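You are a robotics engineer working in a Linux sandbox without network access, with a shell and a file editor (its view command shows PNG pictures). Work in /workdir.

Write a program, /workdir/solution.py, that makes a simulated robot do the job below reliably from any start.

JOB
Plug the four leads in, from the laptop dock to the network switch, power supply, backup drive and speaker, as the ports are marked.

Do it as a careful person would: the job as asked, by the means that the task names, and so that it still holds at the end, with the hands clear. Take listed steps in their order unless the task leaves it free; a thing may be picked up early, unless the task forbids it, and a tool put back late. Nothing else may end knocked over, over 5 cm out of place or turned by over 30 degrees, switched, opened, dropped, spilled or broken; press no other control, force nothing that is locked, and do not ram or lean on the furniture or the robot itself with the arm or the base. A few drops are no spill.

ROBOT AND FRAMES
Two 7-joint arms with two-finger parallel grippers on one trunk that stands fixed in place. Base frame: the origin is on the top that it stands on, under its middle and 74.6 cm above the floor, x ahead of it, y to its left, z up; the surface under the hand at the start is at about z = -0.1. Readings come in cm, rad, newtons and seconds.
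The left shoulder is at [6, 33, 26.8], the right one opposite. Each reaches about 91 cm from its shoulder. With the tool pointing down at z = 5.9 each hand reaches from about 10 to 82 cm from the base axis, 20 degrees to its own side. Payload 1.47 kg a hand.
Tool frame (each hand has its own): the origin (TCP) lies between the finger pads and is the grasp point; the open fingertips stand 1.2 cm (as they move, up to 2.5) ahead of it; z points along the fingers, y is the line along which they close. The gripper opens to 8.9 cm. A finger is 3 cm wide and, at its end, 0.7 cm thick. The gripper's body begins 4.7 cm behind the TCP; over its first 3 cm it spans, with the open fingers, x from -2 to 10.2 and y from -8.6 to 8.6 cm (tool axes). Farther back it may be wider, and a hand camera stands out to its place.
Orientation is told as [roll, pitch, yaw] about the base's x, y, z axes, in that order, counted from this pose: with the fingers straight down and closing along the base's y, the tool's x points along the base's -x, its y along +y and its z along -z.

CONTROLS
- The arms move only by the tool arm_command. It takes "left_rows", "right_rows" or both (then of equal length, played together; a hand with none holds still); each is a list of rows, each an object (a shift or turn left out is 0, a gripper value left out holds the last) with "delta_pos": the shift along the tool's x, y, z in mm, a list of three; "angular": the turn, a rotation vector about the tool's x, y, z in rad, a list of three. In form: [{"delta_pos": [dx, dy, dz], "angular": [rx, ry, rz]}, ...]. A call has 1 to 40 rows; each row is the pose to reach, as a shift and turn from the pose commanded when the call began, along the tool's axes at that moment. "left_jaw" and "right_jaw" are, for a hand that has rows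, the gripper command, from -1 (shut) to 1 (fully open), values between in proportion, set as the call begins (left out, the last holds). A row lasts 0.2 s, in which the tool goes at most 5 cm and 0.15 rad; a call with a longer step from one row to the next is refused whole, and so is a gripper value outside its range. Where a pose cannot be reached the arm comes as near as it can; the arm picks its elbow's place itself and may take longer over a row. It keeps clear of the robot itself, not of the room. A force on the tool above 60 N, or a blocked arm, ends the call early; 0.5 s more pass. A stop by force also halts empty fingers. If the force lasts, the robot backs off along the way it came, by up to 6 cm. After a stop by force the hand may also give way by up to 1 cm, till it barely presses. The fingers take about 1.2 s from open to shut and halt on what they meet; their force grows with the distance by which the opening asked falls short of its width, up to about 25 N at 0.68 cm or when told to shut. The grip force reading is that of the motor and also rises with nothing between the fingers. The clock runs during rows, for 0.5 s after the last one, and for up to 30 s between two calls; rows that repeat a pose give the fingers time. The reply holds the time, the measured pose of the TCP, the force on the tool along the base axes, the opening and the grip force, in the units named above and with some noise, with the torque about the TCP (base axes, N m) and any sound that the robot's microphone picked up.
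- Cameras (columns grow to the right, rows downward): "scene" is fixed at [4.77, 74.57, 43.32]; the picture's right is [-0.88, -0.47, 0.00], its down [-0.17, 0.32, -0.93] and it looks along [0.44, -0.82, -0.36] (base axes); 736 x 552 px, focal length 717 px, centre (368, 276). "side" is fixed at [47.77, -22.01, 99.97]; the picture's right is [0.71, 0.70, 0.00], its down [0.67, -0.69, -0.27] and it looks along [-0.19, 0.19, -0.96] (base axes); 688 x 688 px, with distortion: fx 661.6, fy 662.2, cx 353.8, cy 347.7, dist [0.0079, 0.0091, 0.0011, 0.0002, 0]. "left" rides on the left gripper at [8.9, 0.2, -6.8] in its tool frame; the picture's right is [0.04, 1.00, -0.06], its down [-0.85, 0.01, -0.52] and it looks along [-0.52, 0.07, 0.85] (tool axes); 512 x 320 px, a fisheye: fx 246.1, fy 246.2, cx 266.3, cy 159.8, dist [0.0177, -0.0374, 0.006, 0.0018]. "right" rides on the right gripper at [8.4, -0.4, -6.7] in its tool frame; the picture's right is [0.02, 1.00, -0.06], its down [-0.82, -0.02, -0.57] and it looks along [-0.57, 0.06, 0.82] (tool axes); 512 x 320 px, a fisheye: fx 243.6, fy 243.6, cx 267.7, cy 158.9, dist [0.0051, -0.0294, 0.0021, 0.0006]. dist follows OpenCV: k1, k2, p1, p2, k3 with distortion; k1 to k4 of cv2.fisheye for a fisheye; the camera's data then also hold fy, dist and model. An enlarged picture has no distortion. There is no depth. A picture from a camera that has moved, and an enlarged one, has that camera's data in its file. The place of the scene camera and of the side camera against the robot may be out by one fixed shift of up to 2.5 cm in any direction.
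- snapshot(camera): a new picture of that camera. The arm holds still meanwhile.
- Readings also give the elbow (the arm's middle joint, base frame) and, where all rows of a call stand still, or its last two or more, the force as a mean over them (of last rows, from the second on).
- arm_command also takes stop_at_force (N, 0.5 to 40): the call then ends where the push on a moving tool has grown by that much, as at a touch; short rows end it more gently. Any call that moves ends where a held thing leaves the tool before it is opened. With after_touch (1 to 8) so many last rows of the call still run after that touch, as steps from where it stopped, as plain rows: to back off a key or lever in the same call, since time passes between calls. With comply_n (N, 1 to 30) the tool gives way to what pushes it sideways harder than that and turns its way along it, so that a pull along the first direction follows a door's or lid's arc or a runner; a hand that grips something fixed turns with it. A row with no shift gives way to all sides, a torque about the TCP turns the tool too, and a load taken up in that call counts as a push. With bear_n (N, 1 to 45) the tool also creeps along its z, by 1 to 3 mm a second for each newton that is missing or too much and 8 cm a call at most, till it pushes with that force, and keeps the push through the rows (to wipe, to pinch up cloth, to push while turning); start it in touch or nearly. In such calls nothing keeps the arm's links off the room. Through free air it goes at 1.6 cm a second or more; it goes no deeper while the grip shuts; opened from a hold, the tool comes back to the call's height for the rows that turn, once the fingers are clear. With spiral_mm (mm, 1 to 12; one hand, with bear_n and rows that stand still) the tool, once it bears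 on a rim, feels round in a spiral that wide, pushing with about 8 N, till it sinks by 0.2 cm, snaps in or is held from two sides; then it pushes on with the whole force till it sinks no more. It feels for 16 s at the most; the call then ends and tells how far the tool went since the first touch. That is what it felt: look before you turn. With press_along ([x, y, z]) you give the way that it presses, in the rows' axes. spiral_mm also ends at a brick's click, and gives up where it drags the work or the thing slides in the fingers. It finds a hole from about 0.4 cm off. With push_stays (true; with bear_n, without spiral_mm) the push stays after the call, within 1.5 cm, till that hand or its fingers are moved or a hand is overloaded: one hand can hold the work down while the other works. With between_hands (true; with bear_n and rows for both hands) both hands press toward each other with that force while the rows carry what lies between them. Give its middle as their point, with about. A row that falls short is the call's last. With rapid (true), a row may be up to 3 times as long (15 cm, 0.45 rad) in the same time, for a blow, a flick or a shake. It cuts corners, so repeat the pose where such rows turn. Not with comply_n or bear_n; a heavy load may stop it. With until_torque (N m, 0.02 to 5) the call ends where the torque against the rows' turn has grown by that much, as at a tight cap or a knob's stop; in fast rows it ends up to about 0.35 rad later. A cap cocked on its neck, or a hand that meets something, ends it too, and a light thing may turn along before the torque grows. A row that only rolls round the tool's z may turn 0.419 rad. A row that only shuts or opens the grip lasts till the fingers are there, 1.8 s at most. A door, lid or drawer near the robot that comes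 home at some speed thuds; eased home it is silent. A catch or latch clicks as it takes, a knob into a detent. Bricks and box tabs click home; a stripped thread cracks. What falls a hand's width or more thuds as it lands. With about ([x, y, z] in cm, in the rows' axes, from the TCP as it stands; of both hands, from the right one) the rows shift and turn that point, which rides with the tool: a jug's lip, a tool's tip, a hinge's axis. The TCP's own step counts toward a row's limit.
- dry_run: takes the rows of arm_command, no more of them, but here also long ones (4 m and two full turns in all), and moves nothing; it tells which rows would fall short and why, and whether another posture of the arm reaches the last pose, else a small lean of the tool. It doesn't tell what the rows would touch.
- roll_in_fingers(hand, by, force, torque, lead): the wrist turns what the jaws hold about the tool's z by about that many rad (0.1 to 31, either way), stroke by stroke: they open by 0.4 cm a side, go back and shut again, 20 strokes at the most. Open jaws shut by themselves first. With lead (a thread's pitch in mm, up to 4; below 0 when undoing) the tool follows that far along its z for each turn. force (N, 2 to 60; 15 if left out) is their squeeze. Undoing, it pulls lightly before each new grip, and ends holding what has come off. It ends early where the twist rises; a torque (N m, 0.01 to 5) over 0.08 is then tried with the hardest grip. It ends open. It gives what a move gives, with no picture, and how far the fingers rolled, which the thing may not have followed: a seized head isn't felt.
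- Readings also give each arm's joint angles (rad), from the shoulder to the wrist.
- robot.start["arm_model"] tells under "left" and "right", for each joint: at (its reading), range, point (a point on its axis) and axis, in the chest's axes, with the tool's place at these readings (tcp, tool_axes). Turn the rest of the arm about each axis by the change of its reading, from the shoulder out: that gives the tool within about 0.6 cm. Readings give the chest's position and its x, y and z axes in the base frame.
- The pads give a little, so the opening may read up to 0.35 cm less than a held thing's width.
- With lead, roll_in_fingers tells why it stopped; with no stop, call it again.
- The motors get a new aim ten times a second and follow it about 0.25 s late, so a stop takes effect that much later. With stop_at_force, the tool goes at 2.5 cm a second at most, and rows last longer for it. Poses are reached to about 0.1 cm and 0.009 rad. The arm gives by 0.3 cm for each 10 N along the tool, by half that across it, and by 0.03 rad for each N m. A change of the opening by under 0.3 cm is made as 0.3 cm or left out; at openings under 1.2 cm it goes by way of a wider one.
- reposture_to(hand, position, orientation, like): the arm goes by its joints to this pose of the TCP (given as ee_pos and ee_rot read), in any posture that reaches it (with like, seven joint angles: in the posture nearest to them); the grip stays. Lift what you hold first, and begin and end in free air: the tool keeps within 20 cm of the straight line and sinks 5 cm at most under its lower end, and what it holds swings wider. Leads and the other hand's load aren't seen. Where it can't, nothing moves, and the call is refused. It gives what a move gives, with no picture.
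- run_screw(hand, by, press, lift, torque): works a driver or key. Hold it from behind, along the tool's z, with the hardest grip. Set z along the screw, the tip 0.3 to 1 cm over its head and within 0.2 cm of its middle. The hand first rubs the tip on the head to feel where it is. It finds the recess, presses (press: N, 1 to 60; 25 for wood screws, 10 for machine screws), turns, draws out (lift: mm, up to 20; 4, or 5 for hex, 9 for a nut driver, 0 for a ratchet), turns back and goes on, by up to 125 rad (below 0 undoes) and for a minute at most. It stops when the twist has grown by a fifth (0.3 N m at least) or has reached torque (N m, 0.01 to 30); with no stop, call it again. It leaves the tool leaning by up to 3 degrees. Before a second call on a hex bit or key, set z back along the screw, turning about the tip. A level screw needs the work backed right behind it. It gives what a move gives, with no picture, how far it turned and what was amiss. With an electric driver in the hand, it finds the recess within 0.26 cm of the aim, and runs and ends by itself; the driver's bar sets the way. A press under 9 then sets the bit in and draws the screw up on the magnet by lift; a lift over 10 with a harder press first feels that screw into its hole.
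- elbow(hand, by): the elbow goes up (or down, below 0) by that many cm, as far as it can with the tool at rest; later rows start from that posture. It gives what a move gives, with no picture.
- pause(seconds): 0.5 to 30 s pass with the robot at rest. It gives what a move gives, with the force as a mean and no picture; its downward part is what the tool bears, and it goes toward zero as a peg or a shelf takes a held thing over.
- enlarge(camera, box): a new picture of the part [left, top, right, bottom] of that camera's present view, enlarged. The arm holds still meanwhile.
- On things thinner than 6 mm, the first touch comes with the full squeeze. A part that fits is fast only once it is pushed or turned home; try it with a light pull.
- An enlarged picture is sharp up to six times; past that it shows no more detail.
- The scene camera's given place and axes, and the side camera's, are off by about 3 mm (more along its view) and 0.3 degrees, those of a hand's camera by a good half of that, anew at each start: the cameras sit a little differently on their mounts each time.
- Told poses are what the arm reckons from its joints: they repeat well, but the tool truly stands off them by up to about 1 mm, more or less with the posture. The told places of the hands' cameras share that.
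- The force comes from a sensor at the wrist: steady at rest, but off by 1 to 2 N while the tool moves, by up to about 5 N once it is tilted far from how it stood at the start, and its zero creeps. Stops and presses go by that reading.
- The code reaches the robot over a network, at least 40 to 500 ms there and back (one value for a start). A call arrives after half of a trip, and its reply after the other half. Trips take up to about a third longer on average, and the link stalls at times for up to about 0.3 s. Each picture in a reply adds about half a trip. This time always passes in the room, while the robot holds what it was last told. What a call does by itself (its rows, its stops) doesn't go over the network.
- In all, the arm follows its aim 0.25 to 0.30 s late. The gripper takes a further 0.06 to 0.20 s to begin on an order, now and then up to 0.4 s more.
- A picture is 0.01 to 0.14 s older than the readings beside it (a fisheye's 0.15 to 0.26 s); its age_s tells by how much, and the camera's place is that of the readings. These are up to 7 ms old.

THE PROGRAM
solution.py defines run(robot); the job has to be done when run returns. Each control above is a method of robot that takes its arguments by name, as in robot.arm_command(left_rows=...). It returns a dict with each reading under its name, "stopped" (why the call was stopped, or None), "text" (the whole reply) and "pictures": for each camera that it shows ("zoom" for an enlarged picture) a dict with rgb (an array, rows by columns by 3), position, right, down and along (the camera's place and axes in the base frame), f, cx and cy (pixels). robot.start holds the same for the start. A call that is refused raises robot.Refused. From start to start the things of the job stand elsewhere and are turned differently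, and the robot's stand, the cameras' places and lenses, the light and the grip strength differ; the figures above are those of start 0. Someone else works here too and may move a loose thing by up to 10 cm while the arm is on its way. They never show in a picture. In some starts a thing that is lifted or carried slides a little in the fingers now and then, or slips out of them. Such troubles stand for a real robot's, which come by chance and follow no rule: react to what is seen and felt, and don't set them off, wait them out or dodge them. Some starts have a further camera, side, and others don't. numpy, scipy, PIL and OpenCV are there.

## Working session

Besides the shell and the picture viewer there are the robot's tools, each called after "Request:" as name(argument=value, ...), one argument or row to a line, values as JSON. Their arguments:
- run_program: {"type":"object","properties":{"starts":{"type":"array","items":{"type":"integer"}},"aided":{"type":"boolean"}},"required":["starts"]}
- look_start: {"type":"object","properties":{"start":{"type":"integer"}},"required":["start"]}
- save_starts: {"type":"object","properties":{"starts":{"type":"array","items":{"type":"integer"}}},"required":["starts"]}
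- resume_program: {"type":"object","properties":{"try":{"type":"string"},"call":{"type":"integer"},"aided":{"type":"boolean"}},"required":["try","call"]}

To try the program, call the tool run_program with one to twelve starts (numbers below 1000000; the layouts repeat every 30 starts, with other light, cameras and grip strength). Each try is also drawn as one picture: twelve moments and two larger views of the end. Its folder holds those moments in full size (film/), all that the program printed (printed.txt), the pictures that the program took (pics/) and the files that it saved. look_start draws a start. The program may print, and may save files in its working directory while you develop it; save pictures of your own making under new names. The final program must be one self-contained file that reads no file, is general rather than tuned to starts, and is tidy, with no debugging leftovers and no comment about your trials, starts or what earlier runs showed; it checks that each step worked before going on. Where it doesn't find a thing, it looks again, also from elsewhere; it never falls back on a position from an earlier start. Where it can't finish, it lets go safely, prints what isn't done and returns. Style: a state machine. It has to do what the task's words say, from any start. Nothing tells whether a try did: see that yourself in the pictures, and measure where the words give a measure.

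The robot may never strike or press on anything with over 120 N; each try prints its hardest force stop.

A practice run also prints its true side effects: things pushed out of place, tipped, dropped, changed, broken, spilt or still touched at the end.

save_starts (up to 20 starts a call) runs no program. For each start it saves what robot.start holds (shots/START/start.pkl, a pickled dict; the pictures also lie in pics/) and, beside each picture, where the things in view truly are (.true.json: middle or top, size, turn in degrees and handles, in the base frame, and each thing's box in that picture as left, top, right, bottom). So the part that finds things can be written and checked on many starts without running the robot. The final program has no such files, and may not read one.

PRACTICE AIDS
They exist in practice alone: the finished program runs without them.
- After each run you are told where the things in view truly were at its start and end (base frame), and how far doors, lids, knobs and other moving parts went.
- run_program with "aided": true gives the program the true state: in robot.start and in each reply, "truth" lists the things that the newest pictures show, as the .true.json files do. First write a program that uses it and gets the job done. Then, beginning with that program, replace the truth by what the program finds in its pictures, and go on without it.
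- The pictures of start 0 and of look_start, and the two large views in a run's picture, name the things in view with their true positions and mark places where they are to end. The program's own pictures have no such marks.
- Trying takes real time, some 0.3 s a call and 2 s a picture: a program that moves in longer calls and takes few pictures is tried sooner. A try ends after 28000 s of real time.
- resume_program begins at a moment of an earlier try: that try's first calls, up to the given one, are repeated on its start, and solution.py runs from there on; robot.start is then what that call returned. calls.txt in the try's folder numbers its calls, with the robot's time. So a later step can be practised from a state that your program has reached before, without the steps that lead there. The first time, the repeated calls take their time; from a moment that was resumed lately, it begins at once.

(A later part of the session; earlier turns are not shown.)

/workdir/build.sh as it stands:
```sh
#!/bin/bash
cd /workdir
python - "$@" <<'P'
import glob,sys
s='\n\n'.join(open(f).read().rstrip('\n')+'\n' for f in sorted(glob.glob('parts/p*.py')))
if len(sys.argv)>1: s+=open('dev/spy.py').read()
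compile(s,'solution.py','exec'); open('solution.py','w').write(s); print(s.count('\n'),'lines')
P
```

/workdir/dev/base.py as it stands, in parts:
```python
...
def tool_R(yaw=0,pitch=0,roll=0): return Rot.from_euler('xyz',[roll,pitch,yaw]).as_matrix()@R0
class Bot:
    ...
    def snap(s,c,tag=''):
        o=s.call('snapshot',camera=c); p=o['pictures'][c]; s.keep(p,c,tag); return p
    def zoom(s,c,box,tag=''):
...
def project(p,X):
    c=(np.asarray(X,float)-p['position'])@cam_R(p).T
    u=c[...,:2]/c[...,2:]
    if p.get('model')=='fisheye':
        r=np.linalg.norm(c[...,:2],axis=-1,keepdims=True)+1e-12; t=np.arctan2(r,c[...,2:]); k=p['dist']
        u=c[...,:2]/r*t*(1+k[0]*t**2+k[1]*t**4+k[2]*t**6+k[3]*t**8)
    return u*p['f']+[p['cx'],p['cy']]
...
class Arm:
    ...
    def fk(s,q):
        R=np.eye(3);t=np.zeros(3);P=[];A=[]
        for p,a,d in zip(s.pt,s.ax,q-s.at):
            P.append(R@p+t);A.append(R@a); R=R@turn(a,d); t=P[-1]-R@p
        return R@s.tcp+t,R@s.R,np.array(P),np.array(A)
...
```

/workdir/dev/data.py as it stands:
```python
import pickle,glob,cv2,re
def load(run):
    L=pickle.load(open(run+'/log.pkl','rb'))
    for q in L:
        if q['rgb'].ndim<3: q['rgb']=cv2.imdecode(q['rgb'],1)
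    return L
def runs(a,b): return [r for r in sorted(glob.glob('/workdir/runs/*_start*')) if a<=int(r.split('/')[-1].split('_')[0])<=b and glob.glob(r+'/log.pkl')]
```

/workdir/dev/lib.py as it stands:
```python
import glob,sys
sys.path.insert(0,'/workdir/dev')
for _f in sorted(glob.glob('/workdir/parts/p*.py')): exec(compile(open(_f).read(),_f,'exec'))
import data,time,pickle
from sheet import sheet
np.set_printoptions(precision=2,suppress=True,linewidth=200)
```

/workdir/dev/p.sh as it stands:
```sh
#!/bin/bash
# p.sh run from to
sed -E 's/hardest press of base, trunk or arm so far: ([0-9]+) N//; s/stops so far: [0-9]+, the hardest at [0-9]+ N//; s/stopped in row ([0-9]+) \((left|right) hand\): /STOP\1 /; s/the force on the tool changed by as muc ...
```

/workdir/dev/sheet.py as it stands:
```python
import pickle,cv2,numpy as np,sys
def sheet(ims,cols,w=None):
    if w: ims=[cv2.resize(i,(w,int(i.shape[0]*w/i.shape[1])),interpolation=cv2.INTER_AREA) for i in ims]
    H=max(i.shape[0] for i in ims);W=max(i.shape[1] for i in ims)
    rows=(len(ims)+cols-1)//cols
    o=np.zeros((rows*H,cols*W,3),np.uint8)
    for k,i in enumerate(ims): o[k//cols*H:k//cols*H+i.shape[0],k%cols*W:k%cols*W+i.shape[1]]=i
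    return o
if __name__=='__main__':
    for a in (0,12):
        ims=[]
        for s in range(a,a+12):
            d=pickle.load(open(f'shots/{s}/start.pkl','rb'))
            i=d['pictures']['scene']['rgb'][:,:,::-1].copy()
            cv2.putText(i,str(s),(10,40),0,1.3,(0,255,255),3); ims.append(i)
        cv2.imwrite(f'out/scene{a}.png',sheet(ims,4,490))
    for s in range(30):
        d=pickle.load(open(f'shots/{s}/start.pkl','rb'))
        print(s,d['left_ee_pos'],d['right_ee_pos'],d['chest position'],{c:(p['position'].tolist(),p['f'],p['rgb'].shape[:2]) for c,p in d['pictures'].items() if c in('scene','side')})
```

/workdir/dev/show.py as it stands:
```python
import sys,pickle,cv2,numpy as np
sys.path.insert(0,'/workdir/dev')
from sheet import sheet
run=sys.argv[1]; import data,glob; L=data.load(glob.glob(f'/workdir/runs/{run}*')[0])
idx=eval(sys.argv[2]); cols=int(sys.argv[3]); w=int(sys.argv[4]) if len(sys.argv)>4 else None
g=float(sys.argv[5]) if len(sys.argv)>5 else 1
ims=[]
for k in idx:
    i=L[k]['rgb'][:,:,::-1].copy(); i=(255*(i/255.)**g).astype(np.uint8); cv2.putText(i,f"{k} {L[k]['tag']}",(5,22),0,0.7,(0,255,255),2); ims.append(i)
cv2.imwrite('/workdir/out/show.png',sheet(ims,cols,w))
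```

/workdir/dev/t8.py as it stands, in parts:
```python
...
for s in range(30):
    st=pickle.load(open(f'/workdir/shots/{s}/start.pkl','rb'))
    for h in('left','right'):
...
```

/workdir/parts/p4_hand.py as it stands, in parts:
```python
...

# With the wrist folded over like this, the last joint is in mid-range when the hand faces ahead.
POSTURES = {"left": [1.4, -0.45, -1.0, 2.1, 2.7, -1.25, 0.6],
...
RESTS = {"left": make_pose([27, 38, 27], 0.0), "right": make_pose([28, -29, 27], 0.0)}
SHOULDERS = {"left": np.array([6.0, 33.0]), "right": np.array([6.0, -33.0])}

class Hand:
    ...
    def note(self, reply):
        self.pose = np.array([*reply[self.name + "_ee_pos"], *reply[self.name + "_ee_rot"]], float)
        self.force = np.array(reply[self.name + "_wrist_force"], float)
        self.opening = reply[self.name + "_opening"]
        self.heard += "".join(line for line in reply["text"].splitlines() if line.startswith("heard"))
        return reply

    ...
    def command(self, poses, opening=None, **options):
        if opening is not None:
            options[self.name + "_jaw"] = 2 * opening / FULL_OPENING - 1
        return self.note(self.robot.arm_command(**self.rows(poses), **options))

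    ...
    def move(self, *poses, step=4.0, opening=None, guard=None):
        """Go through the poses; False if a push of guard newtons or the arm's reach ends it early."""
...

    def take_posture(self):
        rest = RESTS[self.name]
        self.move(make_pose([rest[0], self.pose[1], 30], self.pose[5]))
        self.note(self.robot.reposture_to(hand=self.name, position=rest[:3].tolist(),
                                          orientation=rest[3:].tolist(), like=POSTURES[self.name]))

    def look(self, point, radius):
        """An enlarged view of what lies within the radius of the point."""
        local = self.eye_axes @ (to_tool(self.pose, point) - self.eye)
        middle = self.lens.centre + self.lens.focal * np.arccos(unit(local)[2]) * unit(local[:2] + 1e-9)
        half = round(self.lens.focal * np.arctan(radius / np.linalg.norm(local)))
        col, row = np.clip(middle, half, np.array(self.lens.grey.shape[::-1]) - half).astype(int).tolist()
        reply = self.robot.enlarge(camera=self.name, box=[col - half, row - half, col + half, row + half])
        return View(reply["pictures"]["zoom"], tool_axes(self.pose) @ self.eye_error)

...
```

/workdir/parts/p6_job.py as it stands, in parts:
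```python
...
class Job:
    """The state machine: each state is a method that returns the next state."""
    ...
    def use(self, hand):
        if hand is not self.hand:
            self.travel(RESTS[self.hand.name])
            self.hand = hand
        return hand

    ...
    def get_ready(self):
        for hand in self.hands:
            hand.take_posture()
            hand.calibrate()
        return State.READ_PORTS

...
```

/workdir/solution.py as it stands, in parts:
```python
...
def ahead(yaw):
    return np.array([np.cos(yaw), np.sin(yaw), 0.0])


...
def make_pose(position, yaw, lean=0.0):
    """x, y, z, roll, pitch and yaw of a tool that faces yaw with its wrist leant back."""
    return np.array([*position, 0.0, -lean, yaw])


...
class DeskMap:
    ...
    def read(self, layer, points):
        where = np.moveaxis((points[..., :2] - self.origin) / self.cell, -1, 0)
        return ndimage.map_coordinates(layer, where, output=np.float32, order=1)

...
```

View /workdir/out/show.png

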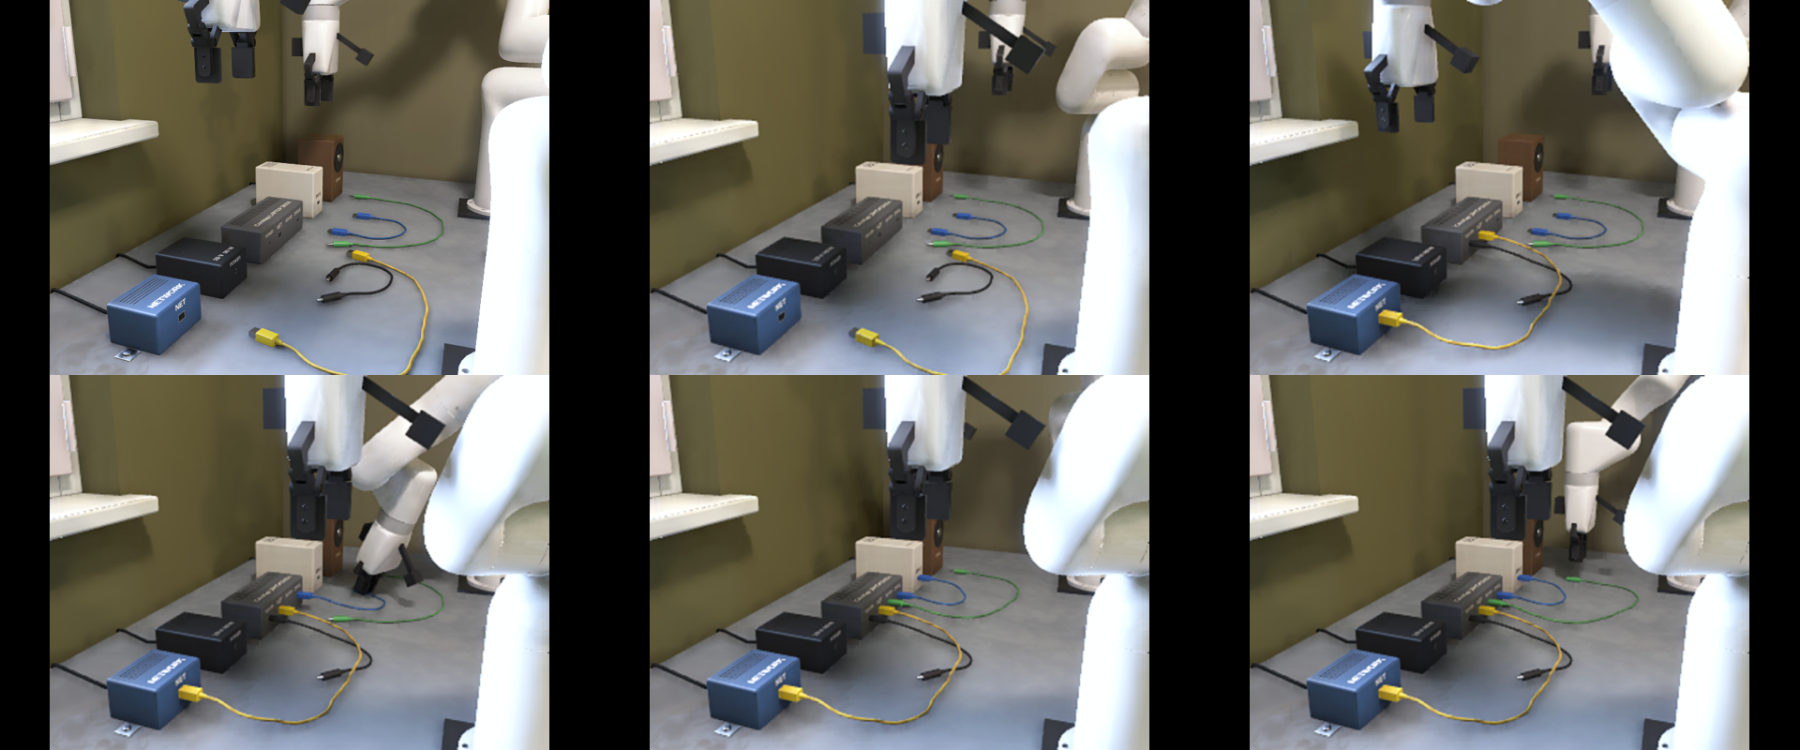

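```bash
cd /workdir && cat > dev/t7.py <<'E'
from lib import *
import base
ims=[]
for s in range(30):
    st=pickle.load(open(f'/workdir/shots/{s}/start.pkl','rb')); p=st['pictures']['right']
    x,y=np.meshgrid(np.arange(80,10,-.25),np.arange(0,-75,-.25),indexing='ij'); g=np.stack([x,y,x*0-.4],-1)
    i=cv2.remap((255*(p['rgb'][:,:,::-1]/255)**.6).astype(np.uint8),base.project(p,g).astype(np.float32),None,1)
    for Y in(50,60): cv2.line(i,(Y*4,0),(Y*4,280),(0,255,255),1)
    cv2.putText(i,f"{s} {st['right_elbow'][1]:.0f}",(5,270),0,.7,(0,255,255),2); ims.append(i)
cv2.imwrite('/workdir/out/show.png',sheet(ims,6))
E
cd dev && python t7.py; sed -n '1,8p;255,258p' ../runs/011_start8/calls.txt | cut -c1-200
```

```text
1 1.8 s arm_command
2 6.8 s reposture_to
3 8.0 s arm_command
4 8.0 s enlarge
5 8.1 s enlarge
6 10.6 s arm_command
7 14.6 s reposture_to
8 15.8 s arm_command
255 401.8 s arm_command
256 403.6 s arm_command
257 406.1 s arm_command
258 406.1 s enlarge
```

View /workdir/out/show.png

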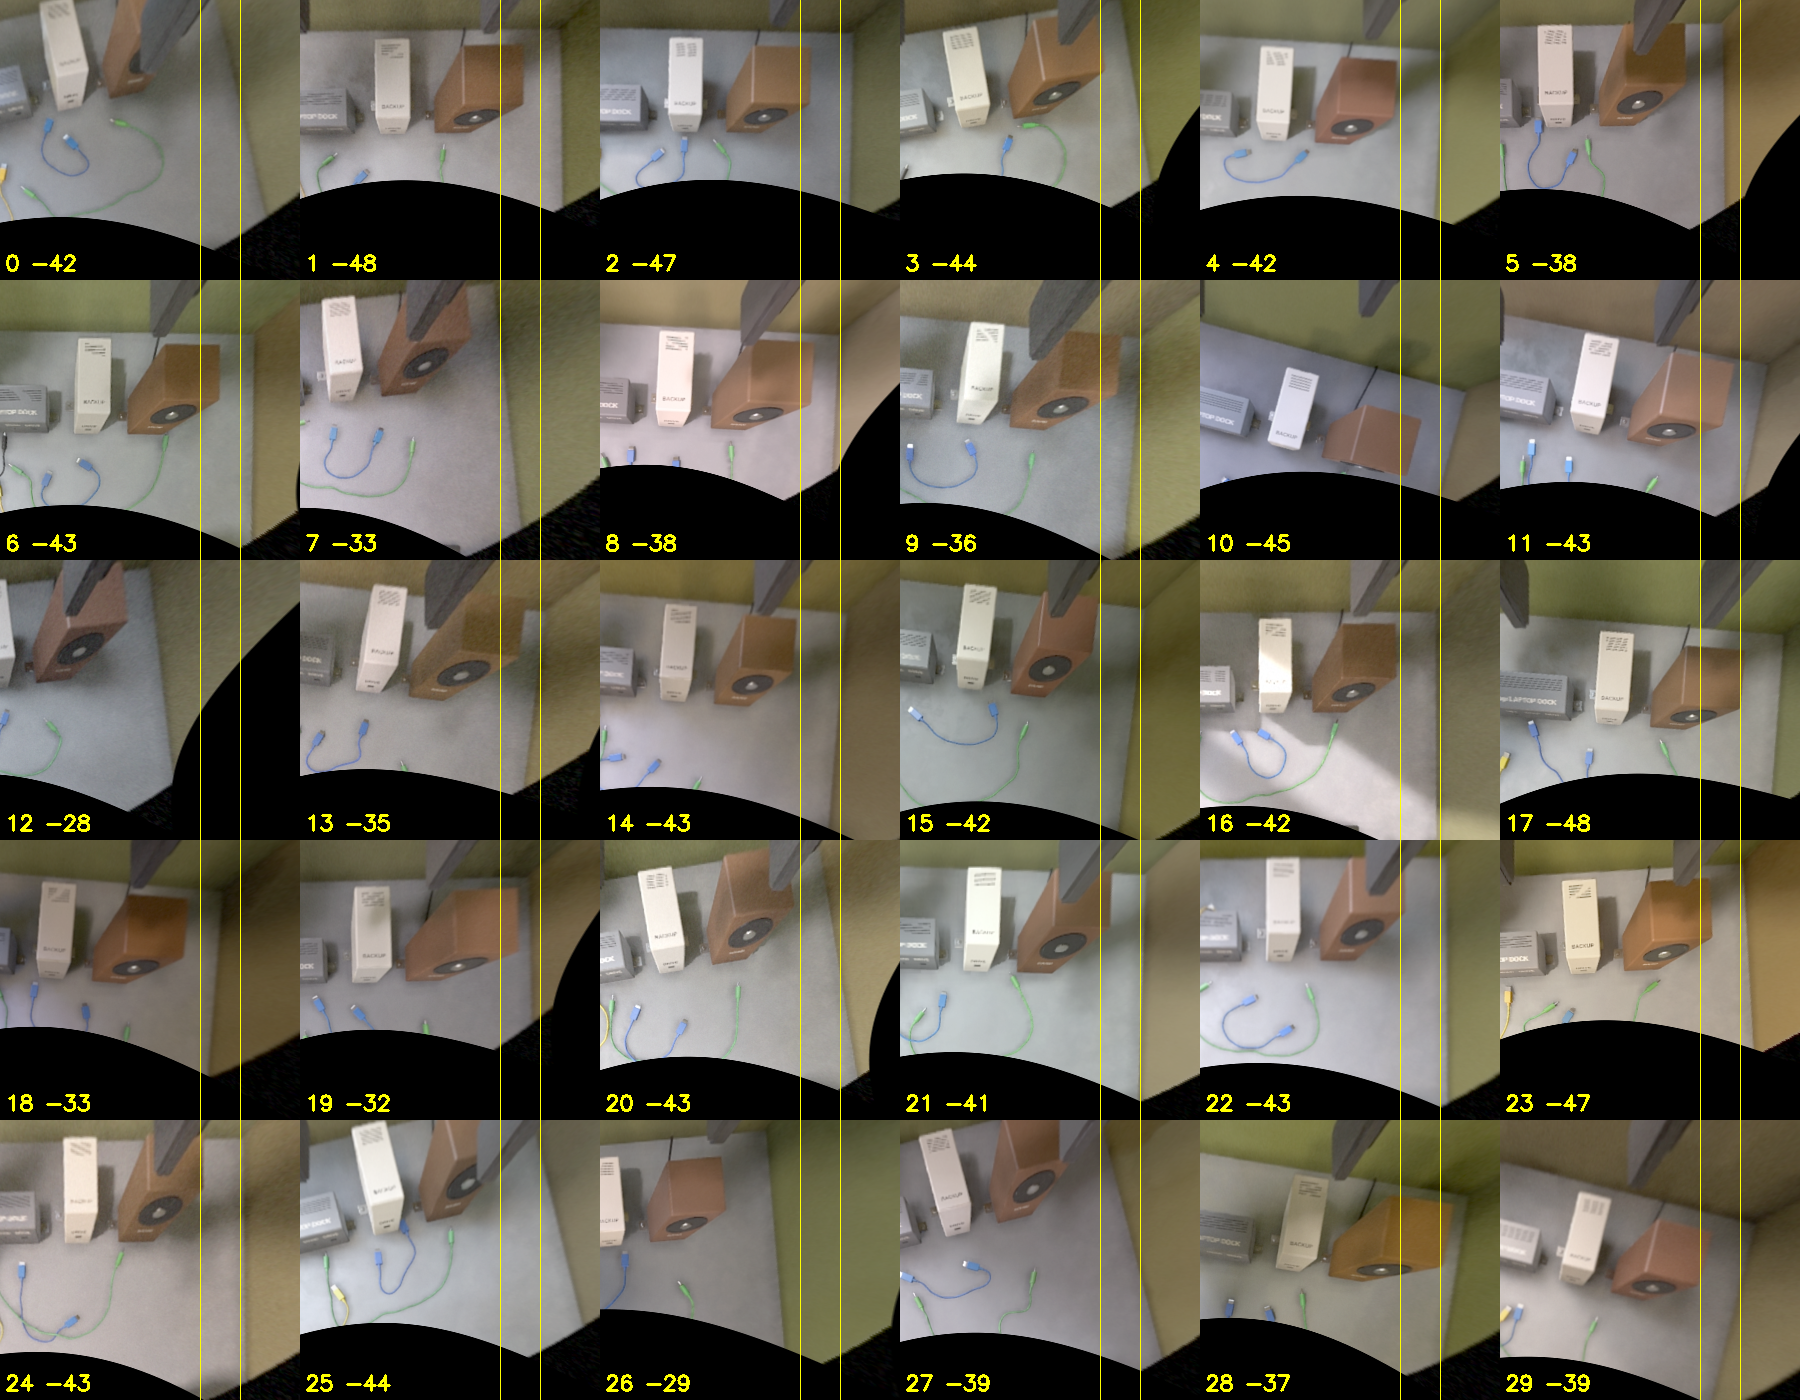

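```bash
cd /workdir && cat > dev/t7.py <<'E'
from base import *
np.set_printoptions(precision=2,suppress=True,linewidth=200)
S=[pickle.load(open(f'/workdir/shots/{s}/start.pkl','rb')) for s in range(30)]
def ik(A,p,R,sw,q0):
    p=np.array(p,float); az=np.arctan2(p[1]-A.pt[0,1],p[0]-6); lat=np.array([-np.sin(az),np.cos(az),0])
    def f(q):
        t,Q,P,_=A.fk(q); return np.r_[(t-p)*20,cv2.Rodrigues(Q@R.T)[0].ravel()*400,(P[3]-P[0])@lat-sw]
    r=least_squares(f,q0,bounds=A.lim.T); print(p,sw,round(r.cost,3),r.x,A.fk(r.x)[2][3]); return r.x
for h,pa,ya,sa,qa,pb,sb,qb in(('right',[24,-22,32],-1.0,2,[-.5,-.6,0,2.3,0,1.2,-1.6],[25,-23,28],18,[-1,-.8,.9,2.2,-2.6,-1.3,-.4]),('left',[26,34,32],1.0,0,[0,-.6,0,2.3,0,1.2,-2],[26,38,28],12,[1,-.6,-.8,2.2,2.7,-1.3,.4])):
    A=Arm(S[0],h); qa=ik(A,pa,tool_R(ya),sa,qa); qb=ik(A,pb,tool_R(0),sb,qb)
    def ext(A,a,b): return np.array([np.r_[A.fk(q)[0],A.fk(q)[2][3]] for q in np.linspace(a,b,15)])
    e=ext(A,qa,qb); print('flip',e.min(0),e.max(0))
    E=[ext(Arm(s,h),Arm(s,h).at,qa) for s in S]
    print('over',np.max([e.max(0)-np.maximum(e[0],e[-1]) for e in E],0),np.min([e.min(0)-np.minimum(e[0],e[-1]) for e in E],0))
A=Arm(S[0],'right')
for p in([28,-33,3],[33,-40,5],[45,-33,5],[40,-12,5]):
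  for sw in(14,20): ik(A,p,tool_R(0,-.43),sw,[-1.5,-.8,1.5,2.7,-1.6,-.6,-1.2])
E
cd dev && python t7.py
```

```text
[ 24. -22.  32.] 2 0.0 [ 0.46 -0.94  0.05  2.49  0.04  1.59 -1.65] [-12.58 -41.99  48.24]
[ 25. -23.  28.] 18 0.0 [-0.92 -0.77  0.78  2.32 -2.63 -1.44 -0.37] [ -1.79 -16.75  50.5 ]
flip [ 24.   -27.41  28.   -13.78 -41.99  48.24] [ 47.15 -10.07  56.15  -1.79 -16.75  50.5 ]
over [0.   0.   2.86 0.   0.   0.99] [ 0.   -0.27  0.    0.   -4.25  0.  ]
[26. 34. 32.] 0 0.0 [-0.05 -0.98 -0.    2.51 -0.    1.61 -2.19] [-15.43  31.95  47.44]
[26. 38. 28.] 12 0.0 [ 0.75 -0.57 -0.62  2.31  2.81 -1.33  0.3 ] [-0.93 43.65 53.73]
flip [ 26.    24.13  28.   -15.43  31.95  47.44] [51.25 46.95 54.33 -0.93 43.65 53.73]
over [0.   0.   2.78 0.   3.51 0.  ] [ 0.    0.    0.    0.   -2.18  0.  ]
[ 28. -33.   3.] 14 134.915 [-1.78 -1.56  1.72  3.16 -1.02 -1.66 -1.78] [17.25 -5.44 26.29]
[ 28. -33.   3.] 20 71.454 [-1.78 -1.56  1.72  3.16 -1.02 -1.66 -1.78] [17.15 -5.4  26.22]
[ 33. -40.   5.] 14 0.0 [-2.12 -0.62  1.41  3.02 -1.36 -0.88 -2.32] [ 18.94 -21.91  51.21]
[ 33. -40.   5.] 20 0.0 [-2.19 -0.93  1.52  3.   -1.31 -1.18 -2.22] [ 23.82 -16.95  44.44]
[ 45. -33.   5.] 14 0.0 [-2.01 -0.63  1.71  2.64 -1.4  -0.68 -1.73] [ 18.25 -18.99  50.03]
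[ 45. -33.   5.] 20 0.0 [-1.97 -0.94  1.64  2.62 -1.35 -0.97 -1.63] [ 20.15 -12.99  43.71]
[ 40. -12.   5.] 14 0.0 [-1.37 -0.57  1.82  2.39 -2.13 -0.37 -0.32] [  7.69 -15.5   50.82]
[ 40. -12.   5.] 20 0.0 [-1.28 -0.84  1.65  2.46 -1.73 -0.61 -0.64] [  4.65 -10.32  46.04]
```

```bash
cd /workdir && sed -i "s/\[24,-22,32\],-1.0,2,\[-.5,-.6,0,2.3,0,1.2,-1.6\]/[28,-24,32],-1.0,8,[-.3,-.8,.4,2.3,.3,1.5,-1.6]/; s/\[26,34,32\],1.0,0,\[0,-.6,0,2.3,0,1.2,-2\]/[29,34,32],1.0,3,[0,-.6,0,2.3,0,1.2,-2]/" dev/t7.py && (cd dev; python t7.py | head -8)
```

```text
[ 28. -24.  32.] 8 0.0 [ 0.02 -0.87  0.23  2.45  0.17  1.56 -1.98] [-13.17 -32.18  49.55]
[ 25. -23.  28.] 18 0.0 [-0.92 -0.77  0.78  2.32 -2.63 -1.44 -0.37] [ -1.79 -16.75  50.5 ]
flip [ 25.   -32.8   28.   -13.17 -32.18  49.55] [ 50.89 -12.48  54.69  -1.79 -16.75  50.5 ]
over [0.   0.   4.3  0.   0.   0.99] [ 0.   -1.44  0.    0.   -3.33  0.  ]
[29. 34. 32.] 3 0.0 [ 0.09 -0.87 -0.08  2.46 -0.06  1.55 -2.1 ] [-12.99  35.2   49.63]
[26. 38. 28.] 12 0.0 [ 0.75 -0.57 -0.62  2.31  2.81 -1.33  0.3 ] [-0.93 43.65 53.73]
flip [ 26.    23.69  27.95 -12.99  35.2   49.63] [52.67 46.68 52.97 -0.93 43.65 53.73]
over [0.08 0.   2.18 0.   3.53 0.  ] [ 0.    0.    0.    0.   -1.15  0.  ]
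```

```bash
cd /workdir && python - <<'E'
s=open('parts/p4_hand.py').read()
a=s.index("# With the wrist folded"); b=s.index("SHOULDERS =")
s=s[:a]+'''# Poses with their joint angles.  Each arm draws back, and then folds its wrist over so that the last
# joint is in mid-range while the hand faces ahead.  Both elbows stand to the left, away from the wall.
DRAWN_BACK = {"left": (make_pose([29, 34, 32], 1.0), [0.09, -0.87, -0.08, 2.46, -0.06, 1.55, -2.1]),
              "right": (make_pose([28, -24, 32], -1.0), [0.02, -0.87, 0.23, 2.45, 0.17, 1.56, -1.98])}
FOLDED = {"left": (make_pose([26, 38, 28], 0.0), [0.75, -0.57, -0.62, 2.31, 2.81, -1.33, 0.3]),
          "right": (make_pose([25, -23, 28], 0.0), [-0.92, -0.77, 0.78, 2.32, -2.63, -1.44, -0.37])}
'''+s[b:]
a=s.index("    def take_posture"); b=s.index("    def look(")
s=s[:a]+'''    def take_posture(self, postures):
        pose, joints = postures[self.name]
        self.note(self.robot.reposture_to(hand=self.name, position=pose[:3].tolist(),
                                          orientation=pose[3:].tolist(), like=joints))

'''+s[b:]
open('parts/p4_hand.py','w').write(s)
s=open('parts/p6_job.py').read()
s=s.replace("RESTS[self.hand.name]","FOLDED[self.hand.name][0]").replace('''            hand.take_posture()
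''','''            hand.take_posture(DRAWN_BACK)
        for hand in self.hands:
            hand.take_posture(FOLDED)
''')
open('parts/p6_job.py','w').write(s)
E
./build.sh; cat >> solution.py <<'E'
np.set_printoptions(precision=1,suppress=True,linewidth=200)
def run(robot):
    j=Job(robot); j.get_ready(); h=j.hands[1]
    def pr(o,t=''): print(t,h.pose,np.array(o['right_joint angles']),np.round(o['right_elbow']),round(o['clock']),(o['stopped'] or '')[:50])
    for p,yaw,lean in(([32,-8,20],0,.3),([30,-35,20],0,.3),([32,-35,12],0,.38),([32,-36,10],0,0),([33,-36,5],0,.43),([33,-36,5],.7,.43),([33,-36,5],-.7,.43),([30,-36,5],1.5,0),([30,-12,5],1.5,0),([30,-12,5],-1.5,0),([25,-23,28],0,0)):
        g=make_pose(p,yaw,lean); a=h.pose.copy()
        for t in(.5,1):
            h.move(a+(g-a)*t); o=h.command([h.pose])
            if t==1 or o['right_elbow'][1]<-30: pr(o)
            if o['right_elbow'][2]>53: o=h.note(robot.elbow(hand='right',by=47-o['right_elbow'][2])); pr(o,'  E')
    print(o['text'][-200:])
E
```

```text
1156 lines
```

Request:
run_program(
  starts=[17],
  aided=true,
)

```text
start 17: the program ran to its end; ended at 76 s after 57 calls; force stops 0; side effects: pressed on wallx+ with the arm or base; picture: runs/012_start17/film.png
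truly, at the start (base frame, cm): network lead middle [19.2, 14.3, 0.2]; network plug middle [30.0, -1.4, 0.6], turned -113.0 degrees; network plug middle [34.9, 27.1, 0.6], turned -95.0 degrees; power lead middle [31.0, 17.4, 0.2]; power plug middle [28.8, 7.4, 0.5], turned -158.0 degrees; power plug middle [39.1, 14.4, 0.5], turned -130.0 degrees; drive lead middle [27.4, -15.5, 0.2]; drive plug middle [37.6, -8.5, 0.4], turned -71.0 degrees; drive plug middle [30.8, -21.9, 0.4], turned -97.0 degrees; sound lead middle [18.8, -30.3, 0.2]; sound plug middle [17.4, -7.5, 0.5], turned -17.0 degrees; sound plug middle [33.4, -40.1, 0.5], turned -66.0 degrees
truly, at the end (base frame, cm): network lead middle [19.2, 14.3, 0.2]; network plug middle [30.0, -1.4, 0.6], turned -113.0 degrees; network plug middle [34.9, 27.1, 0.6], turned -95.0 degrees; power lead middle [31.0, 17.4, 0.2]; power plug middle [28.8, 7.4, 0.5], turned -158.0 degrees; power plug middle [39.1, 14.4, 0.5], turned -130.0 degrees; drive lead middle [27.4, -15.5, 0.2]; drive plug middle [37.6, -8.5, 0.4], turned -71.0 degrees; drive plug middle [30.8, -21.9, 0.4], turned -97.0 degrees; sound lead middle [18.8, -30.3, 0.2]; sound plug middle [17.4, -7.5, 0.5], turned -17.0 degrees; sound plug middle [33.4, -40.1, 0.5], turned -66.0 degrees
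 [31.9 -7.9 20.  -0.  -0.3  0. ] [-0.9 -0.9  1.2  2.2 -2.3 -1.1 -0.1] [ -3. -12.  46.] 21 
 [ 30.  -35.   19.9   0.   -0.3  -0. ] [-0.9 -0.6  0.4  2.6 -2.6 -0.9 -0.8] [ -1. -22.  54.] 26 
  E [ 30.  -35.   19.9   0.   -0.3  -0. ] [-1.1 -0.7  0.5  2.6 -2.5 -1.  -0.9] [  1. -18.  52.] 27 
  E [ 31.  -35.   16.1   0.   -0.3  -0. ] [-1.5 -0.9  0.8  2.8 -2.1 -1.1 -1.4] [  9. -12.  47.] 31 
 [ 32.1 -35.   11.9  -0.   -0.4   0. ] [-1.5 -0.8  0.9  2.9 -1.9 -0.9 -1.6] [  9. -13.  49.] 33 
 [ 32.  -35.9   9.9   0.    0.    0. ] [-1.9 -0.8  1.4  2.5 -2.2 -1.1 -1.2] [ 18. -15.  48.] 37 
 [ 33.  -35.9   5.    0.   -0.4  -0. ] [ 0.3 -0.2 -0.8  2.9 -2.5 -0.1 -1.2] [  4. -37.  56.] 43 
  E [ 33.  -36.    5.    0.   -0.4  -0. ] [ 0.6 -0.8 -1.4  3.1 -1.8  0.5 -2.2] [ -8. -49.  47.] 45 
 [ 33.  -36.    5.   -0.   -0.4   0.4] [ 0.6 -0.8 -1.5  3.1 -1.6  0.3 -2.8] [ -7. -49.  48.] 48 
 [ 33.2 -36.    5.   -0.   -0.4   0.5] [ 0.6 -0.9 -1.6  3.  -1.5  0.5 -3.1] [ -9. -51.  46.] 49 
 [ 33.1 -36.    5.    0.   -0.4  -0.1] [ 0.7 -0.9 -1.4  3.1 -1.9  0.6 -2.1] [ -8. -51.  46.] 52 
 [ 33.  -36.    5.   -0.   -0.4  -0.7] [ 0.9 -0.9 -1.2  3.1 -1.7  1.  -1.3] [ -2. -53.  47.] 55 
 [ 31.5 -36.    5.1   0.   -0.2   0.4] [ 0.7 -1.  -1.4  3.  -1.4  0.9 -2.9] [ -9. -53.  42.] 59 
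 [ 31.3 -35.9   5.    0.   -0.2   0.6] [ 0.8 -1.6 -1.5  3.  -1.5  1.4 -3.1] [-10. -58.  26.] 61 
 [ 31.2 -34.    5.    0.   -0.2   0.7] [ 0.9 -1.6 -1.5  3.  -1.5  1.5 -3.1] [ -7. -60.  26.] 64 
 [ 31.2 -33.4   5.    0.   -0.2   0.7] [ 0.9 -1.6 -1.5  3.  -1.5  1.4 -3. ] [ -7. -60.  26.] 66 
 [ 31.2 -33.4   5.1   0.   -0.2   0.7] [ 0.9 -1.6 -1.5  3.  -1.5  1.4 -3. ] [ -7. -60.  27.] 69 
 [ 31.3 -33.3   5.1   0.   -0.2   0.7] [ 0.9 -1.6 -1.5  3.  -1.5  1.4 -3. ] [ -7. -60.  27.] 72 
 [ 30.3 -31.7   8.7  -0.   -0.1   0.6] [ 1.  -1.6 -1.3  3.  -1.3  1.5 -2.8] [ -5. -61.  27.] 74 
 [ 30.2 -31.7   8.8   0.   -0.1   0.6] [ 1.  -1.6 -1.3  3.  -1.3  1.5 -2.8] [ -5. -60.  27.] 76 
arm leant on something, up to 12 N
chest position: [-0.02, 0.0, 26.79]
chest axes: [[1.0, 0.0, 0.0], [0.0, 1.0, 0.0], [0.0, 0.0, 1.0]]
hardest press of base, trunk or arm so far: 214 N
stops so far: 6
```

```bash
cd /workdir && dev/p.sh 011 | sed 's/stops so far: [0-9]*//' | grep -A4 "== push_home" | grep -v "^--" | cut -c1-190 | grep "==\|STOP\|bear"; dev/p.sh 011 325 400 | grep -v "^ [0-9]* [lr]" | cut -c1-120 | head -40;  dev/p.sh 011 | grep -A9 -m1 "== pick.*speaker" | cut -c1-150
```

```text
== push_home call 40 t 60 pic 16 network laptop dock
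 41 l [-1.12 -0.03 0.05] [ 0. 0. -0.06] [-0.18 -0.31 0.3 ] 1.48 {g3.5}  STOP13 touch
 42 l [ 0.23 -0.1 0.39] [ 0.01 0.08 -0.05] [-0.89 -0.25 0.2 ] 1.48 {'bear_n': 15} went: [1.31, -0.11, 0.29] heard: snap  STOP5 it sank and bears again, or is held from two sides
== push_home call 62 t 98 pic 21 network network switch
 63 l [-1.15 -0.01 -0.05] [ 0. -0. -0.05] [ 0.23 -0.49 -1.1 ] 1.48 {g3.5}  STOP12 touch
 64 l [ 0.03 -0.05 0.04] [ 0. 0.02 -0.06] [-0.57 -0.63 -0.1 ] 1.48 {'bear_n': 15} went: [0.43, -0.01, 0.06] heard: snap  STOP5 it sank and bears again, or is held from two sides
== push_home call 84 t 141 pic 26 power laptop dock
 85 l [-0.84 -0.05 0.01] [ 0. -0. -0.05] [ 1.44 -2.53 -2.5 ] 1.2 {g3.5}  STOP11 touch
 86 l [ 0.04 -0.19 -0.05] [ 0.05 0.02 -0.04] [-0.26 -0.81 -0.1 ] 1.2 {'bear_n': 15} went: [0.52, -0.16, -0.07] heard: snap  STOP5 it sank and bears again, or is held from two sides
== push_home call 179 t 280 pic 63 drive laptop dock
 180 r [-0.84 0. -0.01] [ 0.01 0. -0.05] [0.3 0.02 0. ] 1.68 {g3.5}  STOP10 touch
 181 r [ 0.06 -0.04 0.11] [ 0.01 0.03 -0.05] [-1.15 0.84 0.1 ] 1.68 {'bear_n': 15} went: [0.53, -0.09, 0.07] heard: snap  STOP5 it sank and bears again, or is held from two sides
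== push_home call 201 t 318 pic 68 drive backup drive
 202 r [-0.77 -0.01 0.02] [ 0. -0.43 -0.05] [-1.06 -0.76 0.4 ] 1.68 {g3.5}  STOP13 touch
 203 r [-0.01 0.01 0.12] [ 0. -0.4 -0.05] [-1.82 -1.5 0.8 ] 1.68 {'bear_n': 15} went: [0.58, 0.0, 0.08] heard: snap  STOP5 it sank and bears again, or is held from two sides
== push_home call 230 t 364 pic 77 sound laptop dock
 231 r [-0.42 0.01 0.03] [-0. 0. -0.05] [-1.04 0.75 -0.7 ] 1.2 {g3.5} STOP21 touch
 232 r [0.19 0.06 0.13] [-0.02 0.04 -0.06] [-0.76 1.06 -0.4 ] 1.2 {'bear_n': 15} went: [0.49, 0.02, 0.07] heard: snap STOP5 it sank and bears again, or is held from two sides
== gauge_port call 246 t 387 pic 84 sound speaker
 port [ 0.12 -33.45 2.75]
== sight_plug call 249 t 390 pic 85 sound speaker
 pic | 85 | s [ 37.09 -32.7 ] 0.07 m0.82
 clutter 0.05
== pick call 251 t 393 pic 86 sound speaker
pick: the fingers came down on something
== recover call 255 t 402 pic 86 sound speaker
== find_plug call 256 t 404 pic 86
find_plug: -50 is not a number from 0 to 320
== recover call 259 t 406 pic 87 sound speaker
== find_plug call 260 t 409 pic 87
find_plug: -10 is not a number from 0 to 320
== recover call 263 t 411 pic 88 sound speaker
== find_plug call 264 t 414 pic 88
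 pic | 88
 pic | 89 | s [ 36.99 -32.6 ] 0.08 m0.67
 pic | 90
 pic | 91 | s [ 37.2 -32.82] 0.06 m0.63
 pic | 92
 pic | 93 | s [ 37.21 -32.69] 0.03 m0.74
== gauge_port call 274 t 423 pic 94 sound speaker
 port [ 0.16 -33.45 2.79]
== sight_plug call 277 t 426 pic 95 sound speaker
 pic | 95 | s [ 37.18 -32.72] 0.07 m0.82
 clutter 0.05
== free_plug call 279 t 428 pic 96 sound speaker
 pic | 96 | s [ 37.06 -32.76] 0.07 m0.85
== find_plug call 291 t 449 pic 97
 pic | 97
 pic | 98 | s [ 32.85 -31.54] -0.04 m0.71
 pic | 99
 pic | 100
 pic | 101
 pic | 102 | s [ 32.97 -31.56] -0.01 m0.77
== gauge_port call 301 t 459 pic 103 sound speaker
 dry right hand would fall short: row 1, 2 (row 1: joint 4 at its end (1 is at the shoulder); short by 0.9 cm and 0.017 
 dry left hand would fall short: row 1, 2, 3, 4 (row 1: the arm is stretched; short by 10.6 cm and 0.052 rad; another po
 port [ 0.16 -33.45 2.79]
== free_plug call 303 t 459 pic 103 sound speaker
== pick call 251 t 393 pic 86 sound speaker
 252 r [ 35.5 -32.81 6.41] [ 0. -0.43 0.07] [-1.1 -1. 1. ] 2.16  
 253 r [ 35.52 -32.81 6.44] [ 0. -0.43 0.07] [-1. -1.1 1.2] 2.16  
 254 r [ 35.52 -32.81 4.03] [ 0. -0.43 0.06] [-1. -1. 1.] 2.16 {g7.0} 
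 255 r [ 35.53 -32.77 3.81] [ 0. -0.43 0.06] [-1. -1. 0.8] 2.16 {g3.5} 
pick: the fingers came down on something
== recover call 255 t 402 pic 86 sound speaker
 256 r [ 35.49 -32.72 8.75] [ 0. -0.43 0.07] [-1. -1.5 0.5] 2.16  
== find_plug call 256 t 404 pic 86
 257 r [ 34.17 -30.04 11.57] [-0.01 -0.34 0.03] [-1.1 -0.9 0.7] 8.88  the right forearm leant on something, up to 144 N STOP3 the arm was blocked (for
```

```bash
cd /workdir && dev/p.sh 011 | sed 's/stops so far: [0-9]*//' | grep -A6 "== pick\|port \[" | grep "==.pick\|g3.5\|port \[" | uniq | cut -c1-100 | head -22; python dev/show.py 011 "[15,16,26,27,29,30,88,89,92,93]" 5 390 0.8
```

```text
 port [0.19 2.35 2.86]
== pick call 32 t 41 pic 16 network laptop dock
 36 l [29.01 3.28 2.19] [ 0. -0. -0.34] [ 0.2 -0.1 0.9] 2.52 {g3.5}  STOP9 touch
 port [ 0.19 33.62 2.85]
== pick call 54 t 80 pic 21 network network switch
 58 l [34.82 32.64 1.83] [ 0. 0. -0.28] [ 0.4 -0.1 0.5] 2.52 {g3.5}  STOP13 touch
 port [0.16 6.73 2.81]
== pick call 76 t 121 pic 26 power laptop dock
 80 l [32.22 11.08 1.82] [ 0. -0. 1.42] [ 0.2 -0.2 0.7] 2.2 {g3.5}  STOP13 touch
 port [ 0.06 19.06 2.96]
 port [ 0.13 -6.56 2.83]
== pick call 171 t 262 pic 63 drive laptop dock
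 175 r [35.56 -7.76 1.83] [ 0. 0. -0.05] [-0.2 0.2 0.7] 2.67 {g3.5}  STOP12 touch
 port [ 0.21 -18.97 2.71]
== pick call 193 t 300 pic 68 drive backup drive
 197 r [ 32.72 -18.01 2.22] [ 0. -0.43 -0.52] [-1.2 -1.1 0.9] 2.72 {g3.5}  STOP12 touch
 port [ 0.14 -2.15 2.8 ]
== pick call 222 t 346 pic 77 sound laptop dock
 226 r [33.85 -1.64 1.83] [ 0. -0. 0.36] [-0.5 0.4 0.7] 2.16 {g3.5} STOP12 touch
 port [ 0.12 -33.45 2.75]
== pick call 251 t 393 pic 86 sound speaker
 255 r [ 35.53 -32.77 3.81] [ 0. -0.43 0.06] [-1. -1. 0.8] 2.16 {g3.5} 
```

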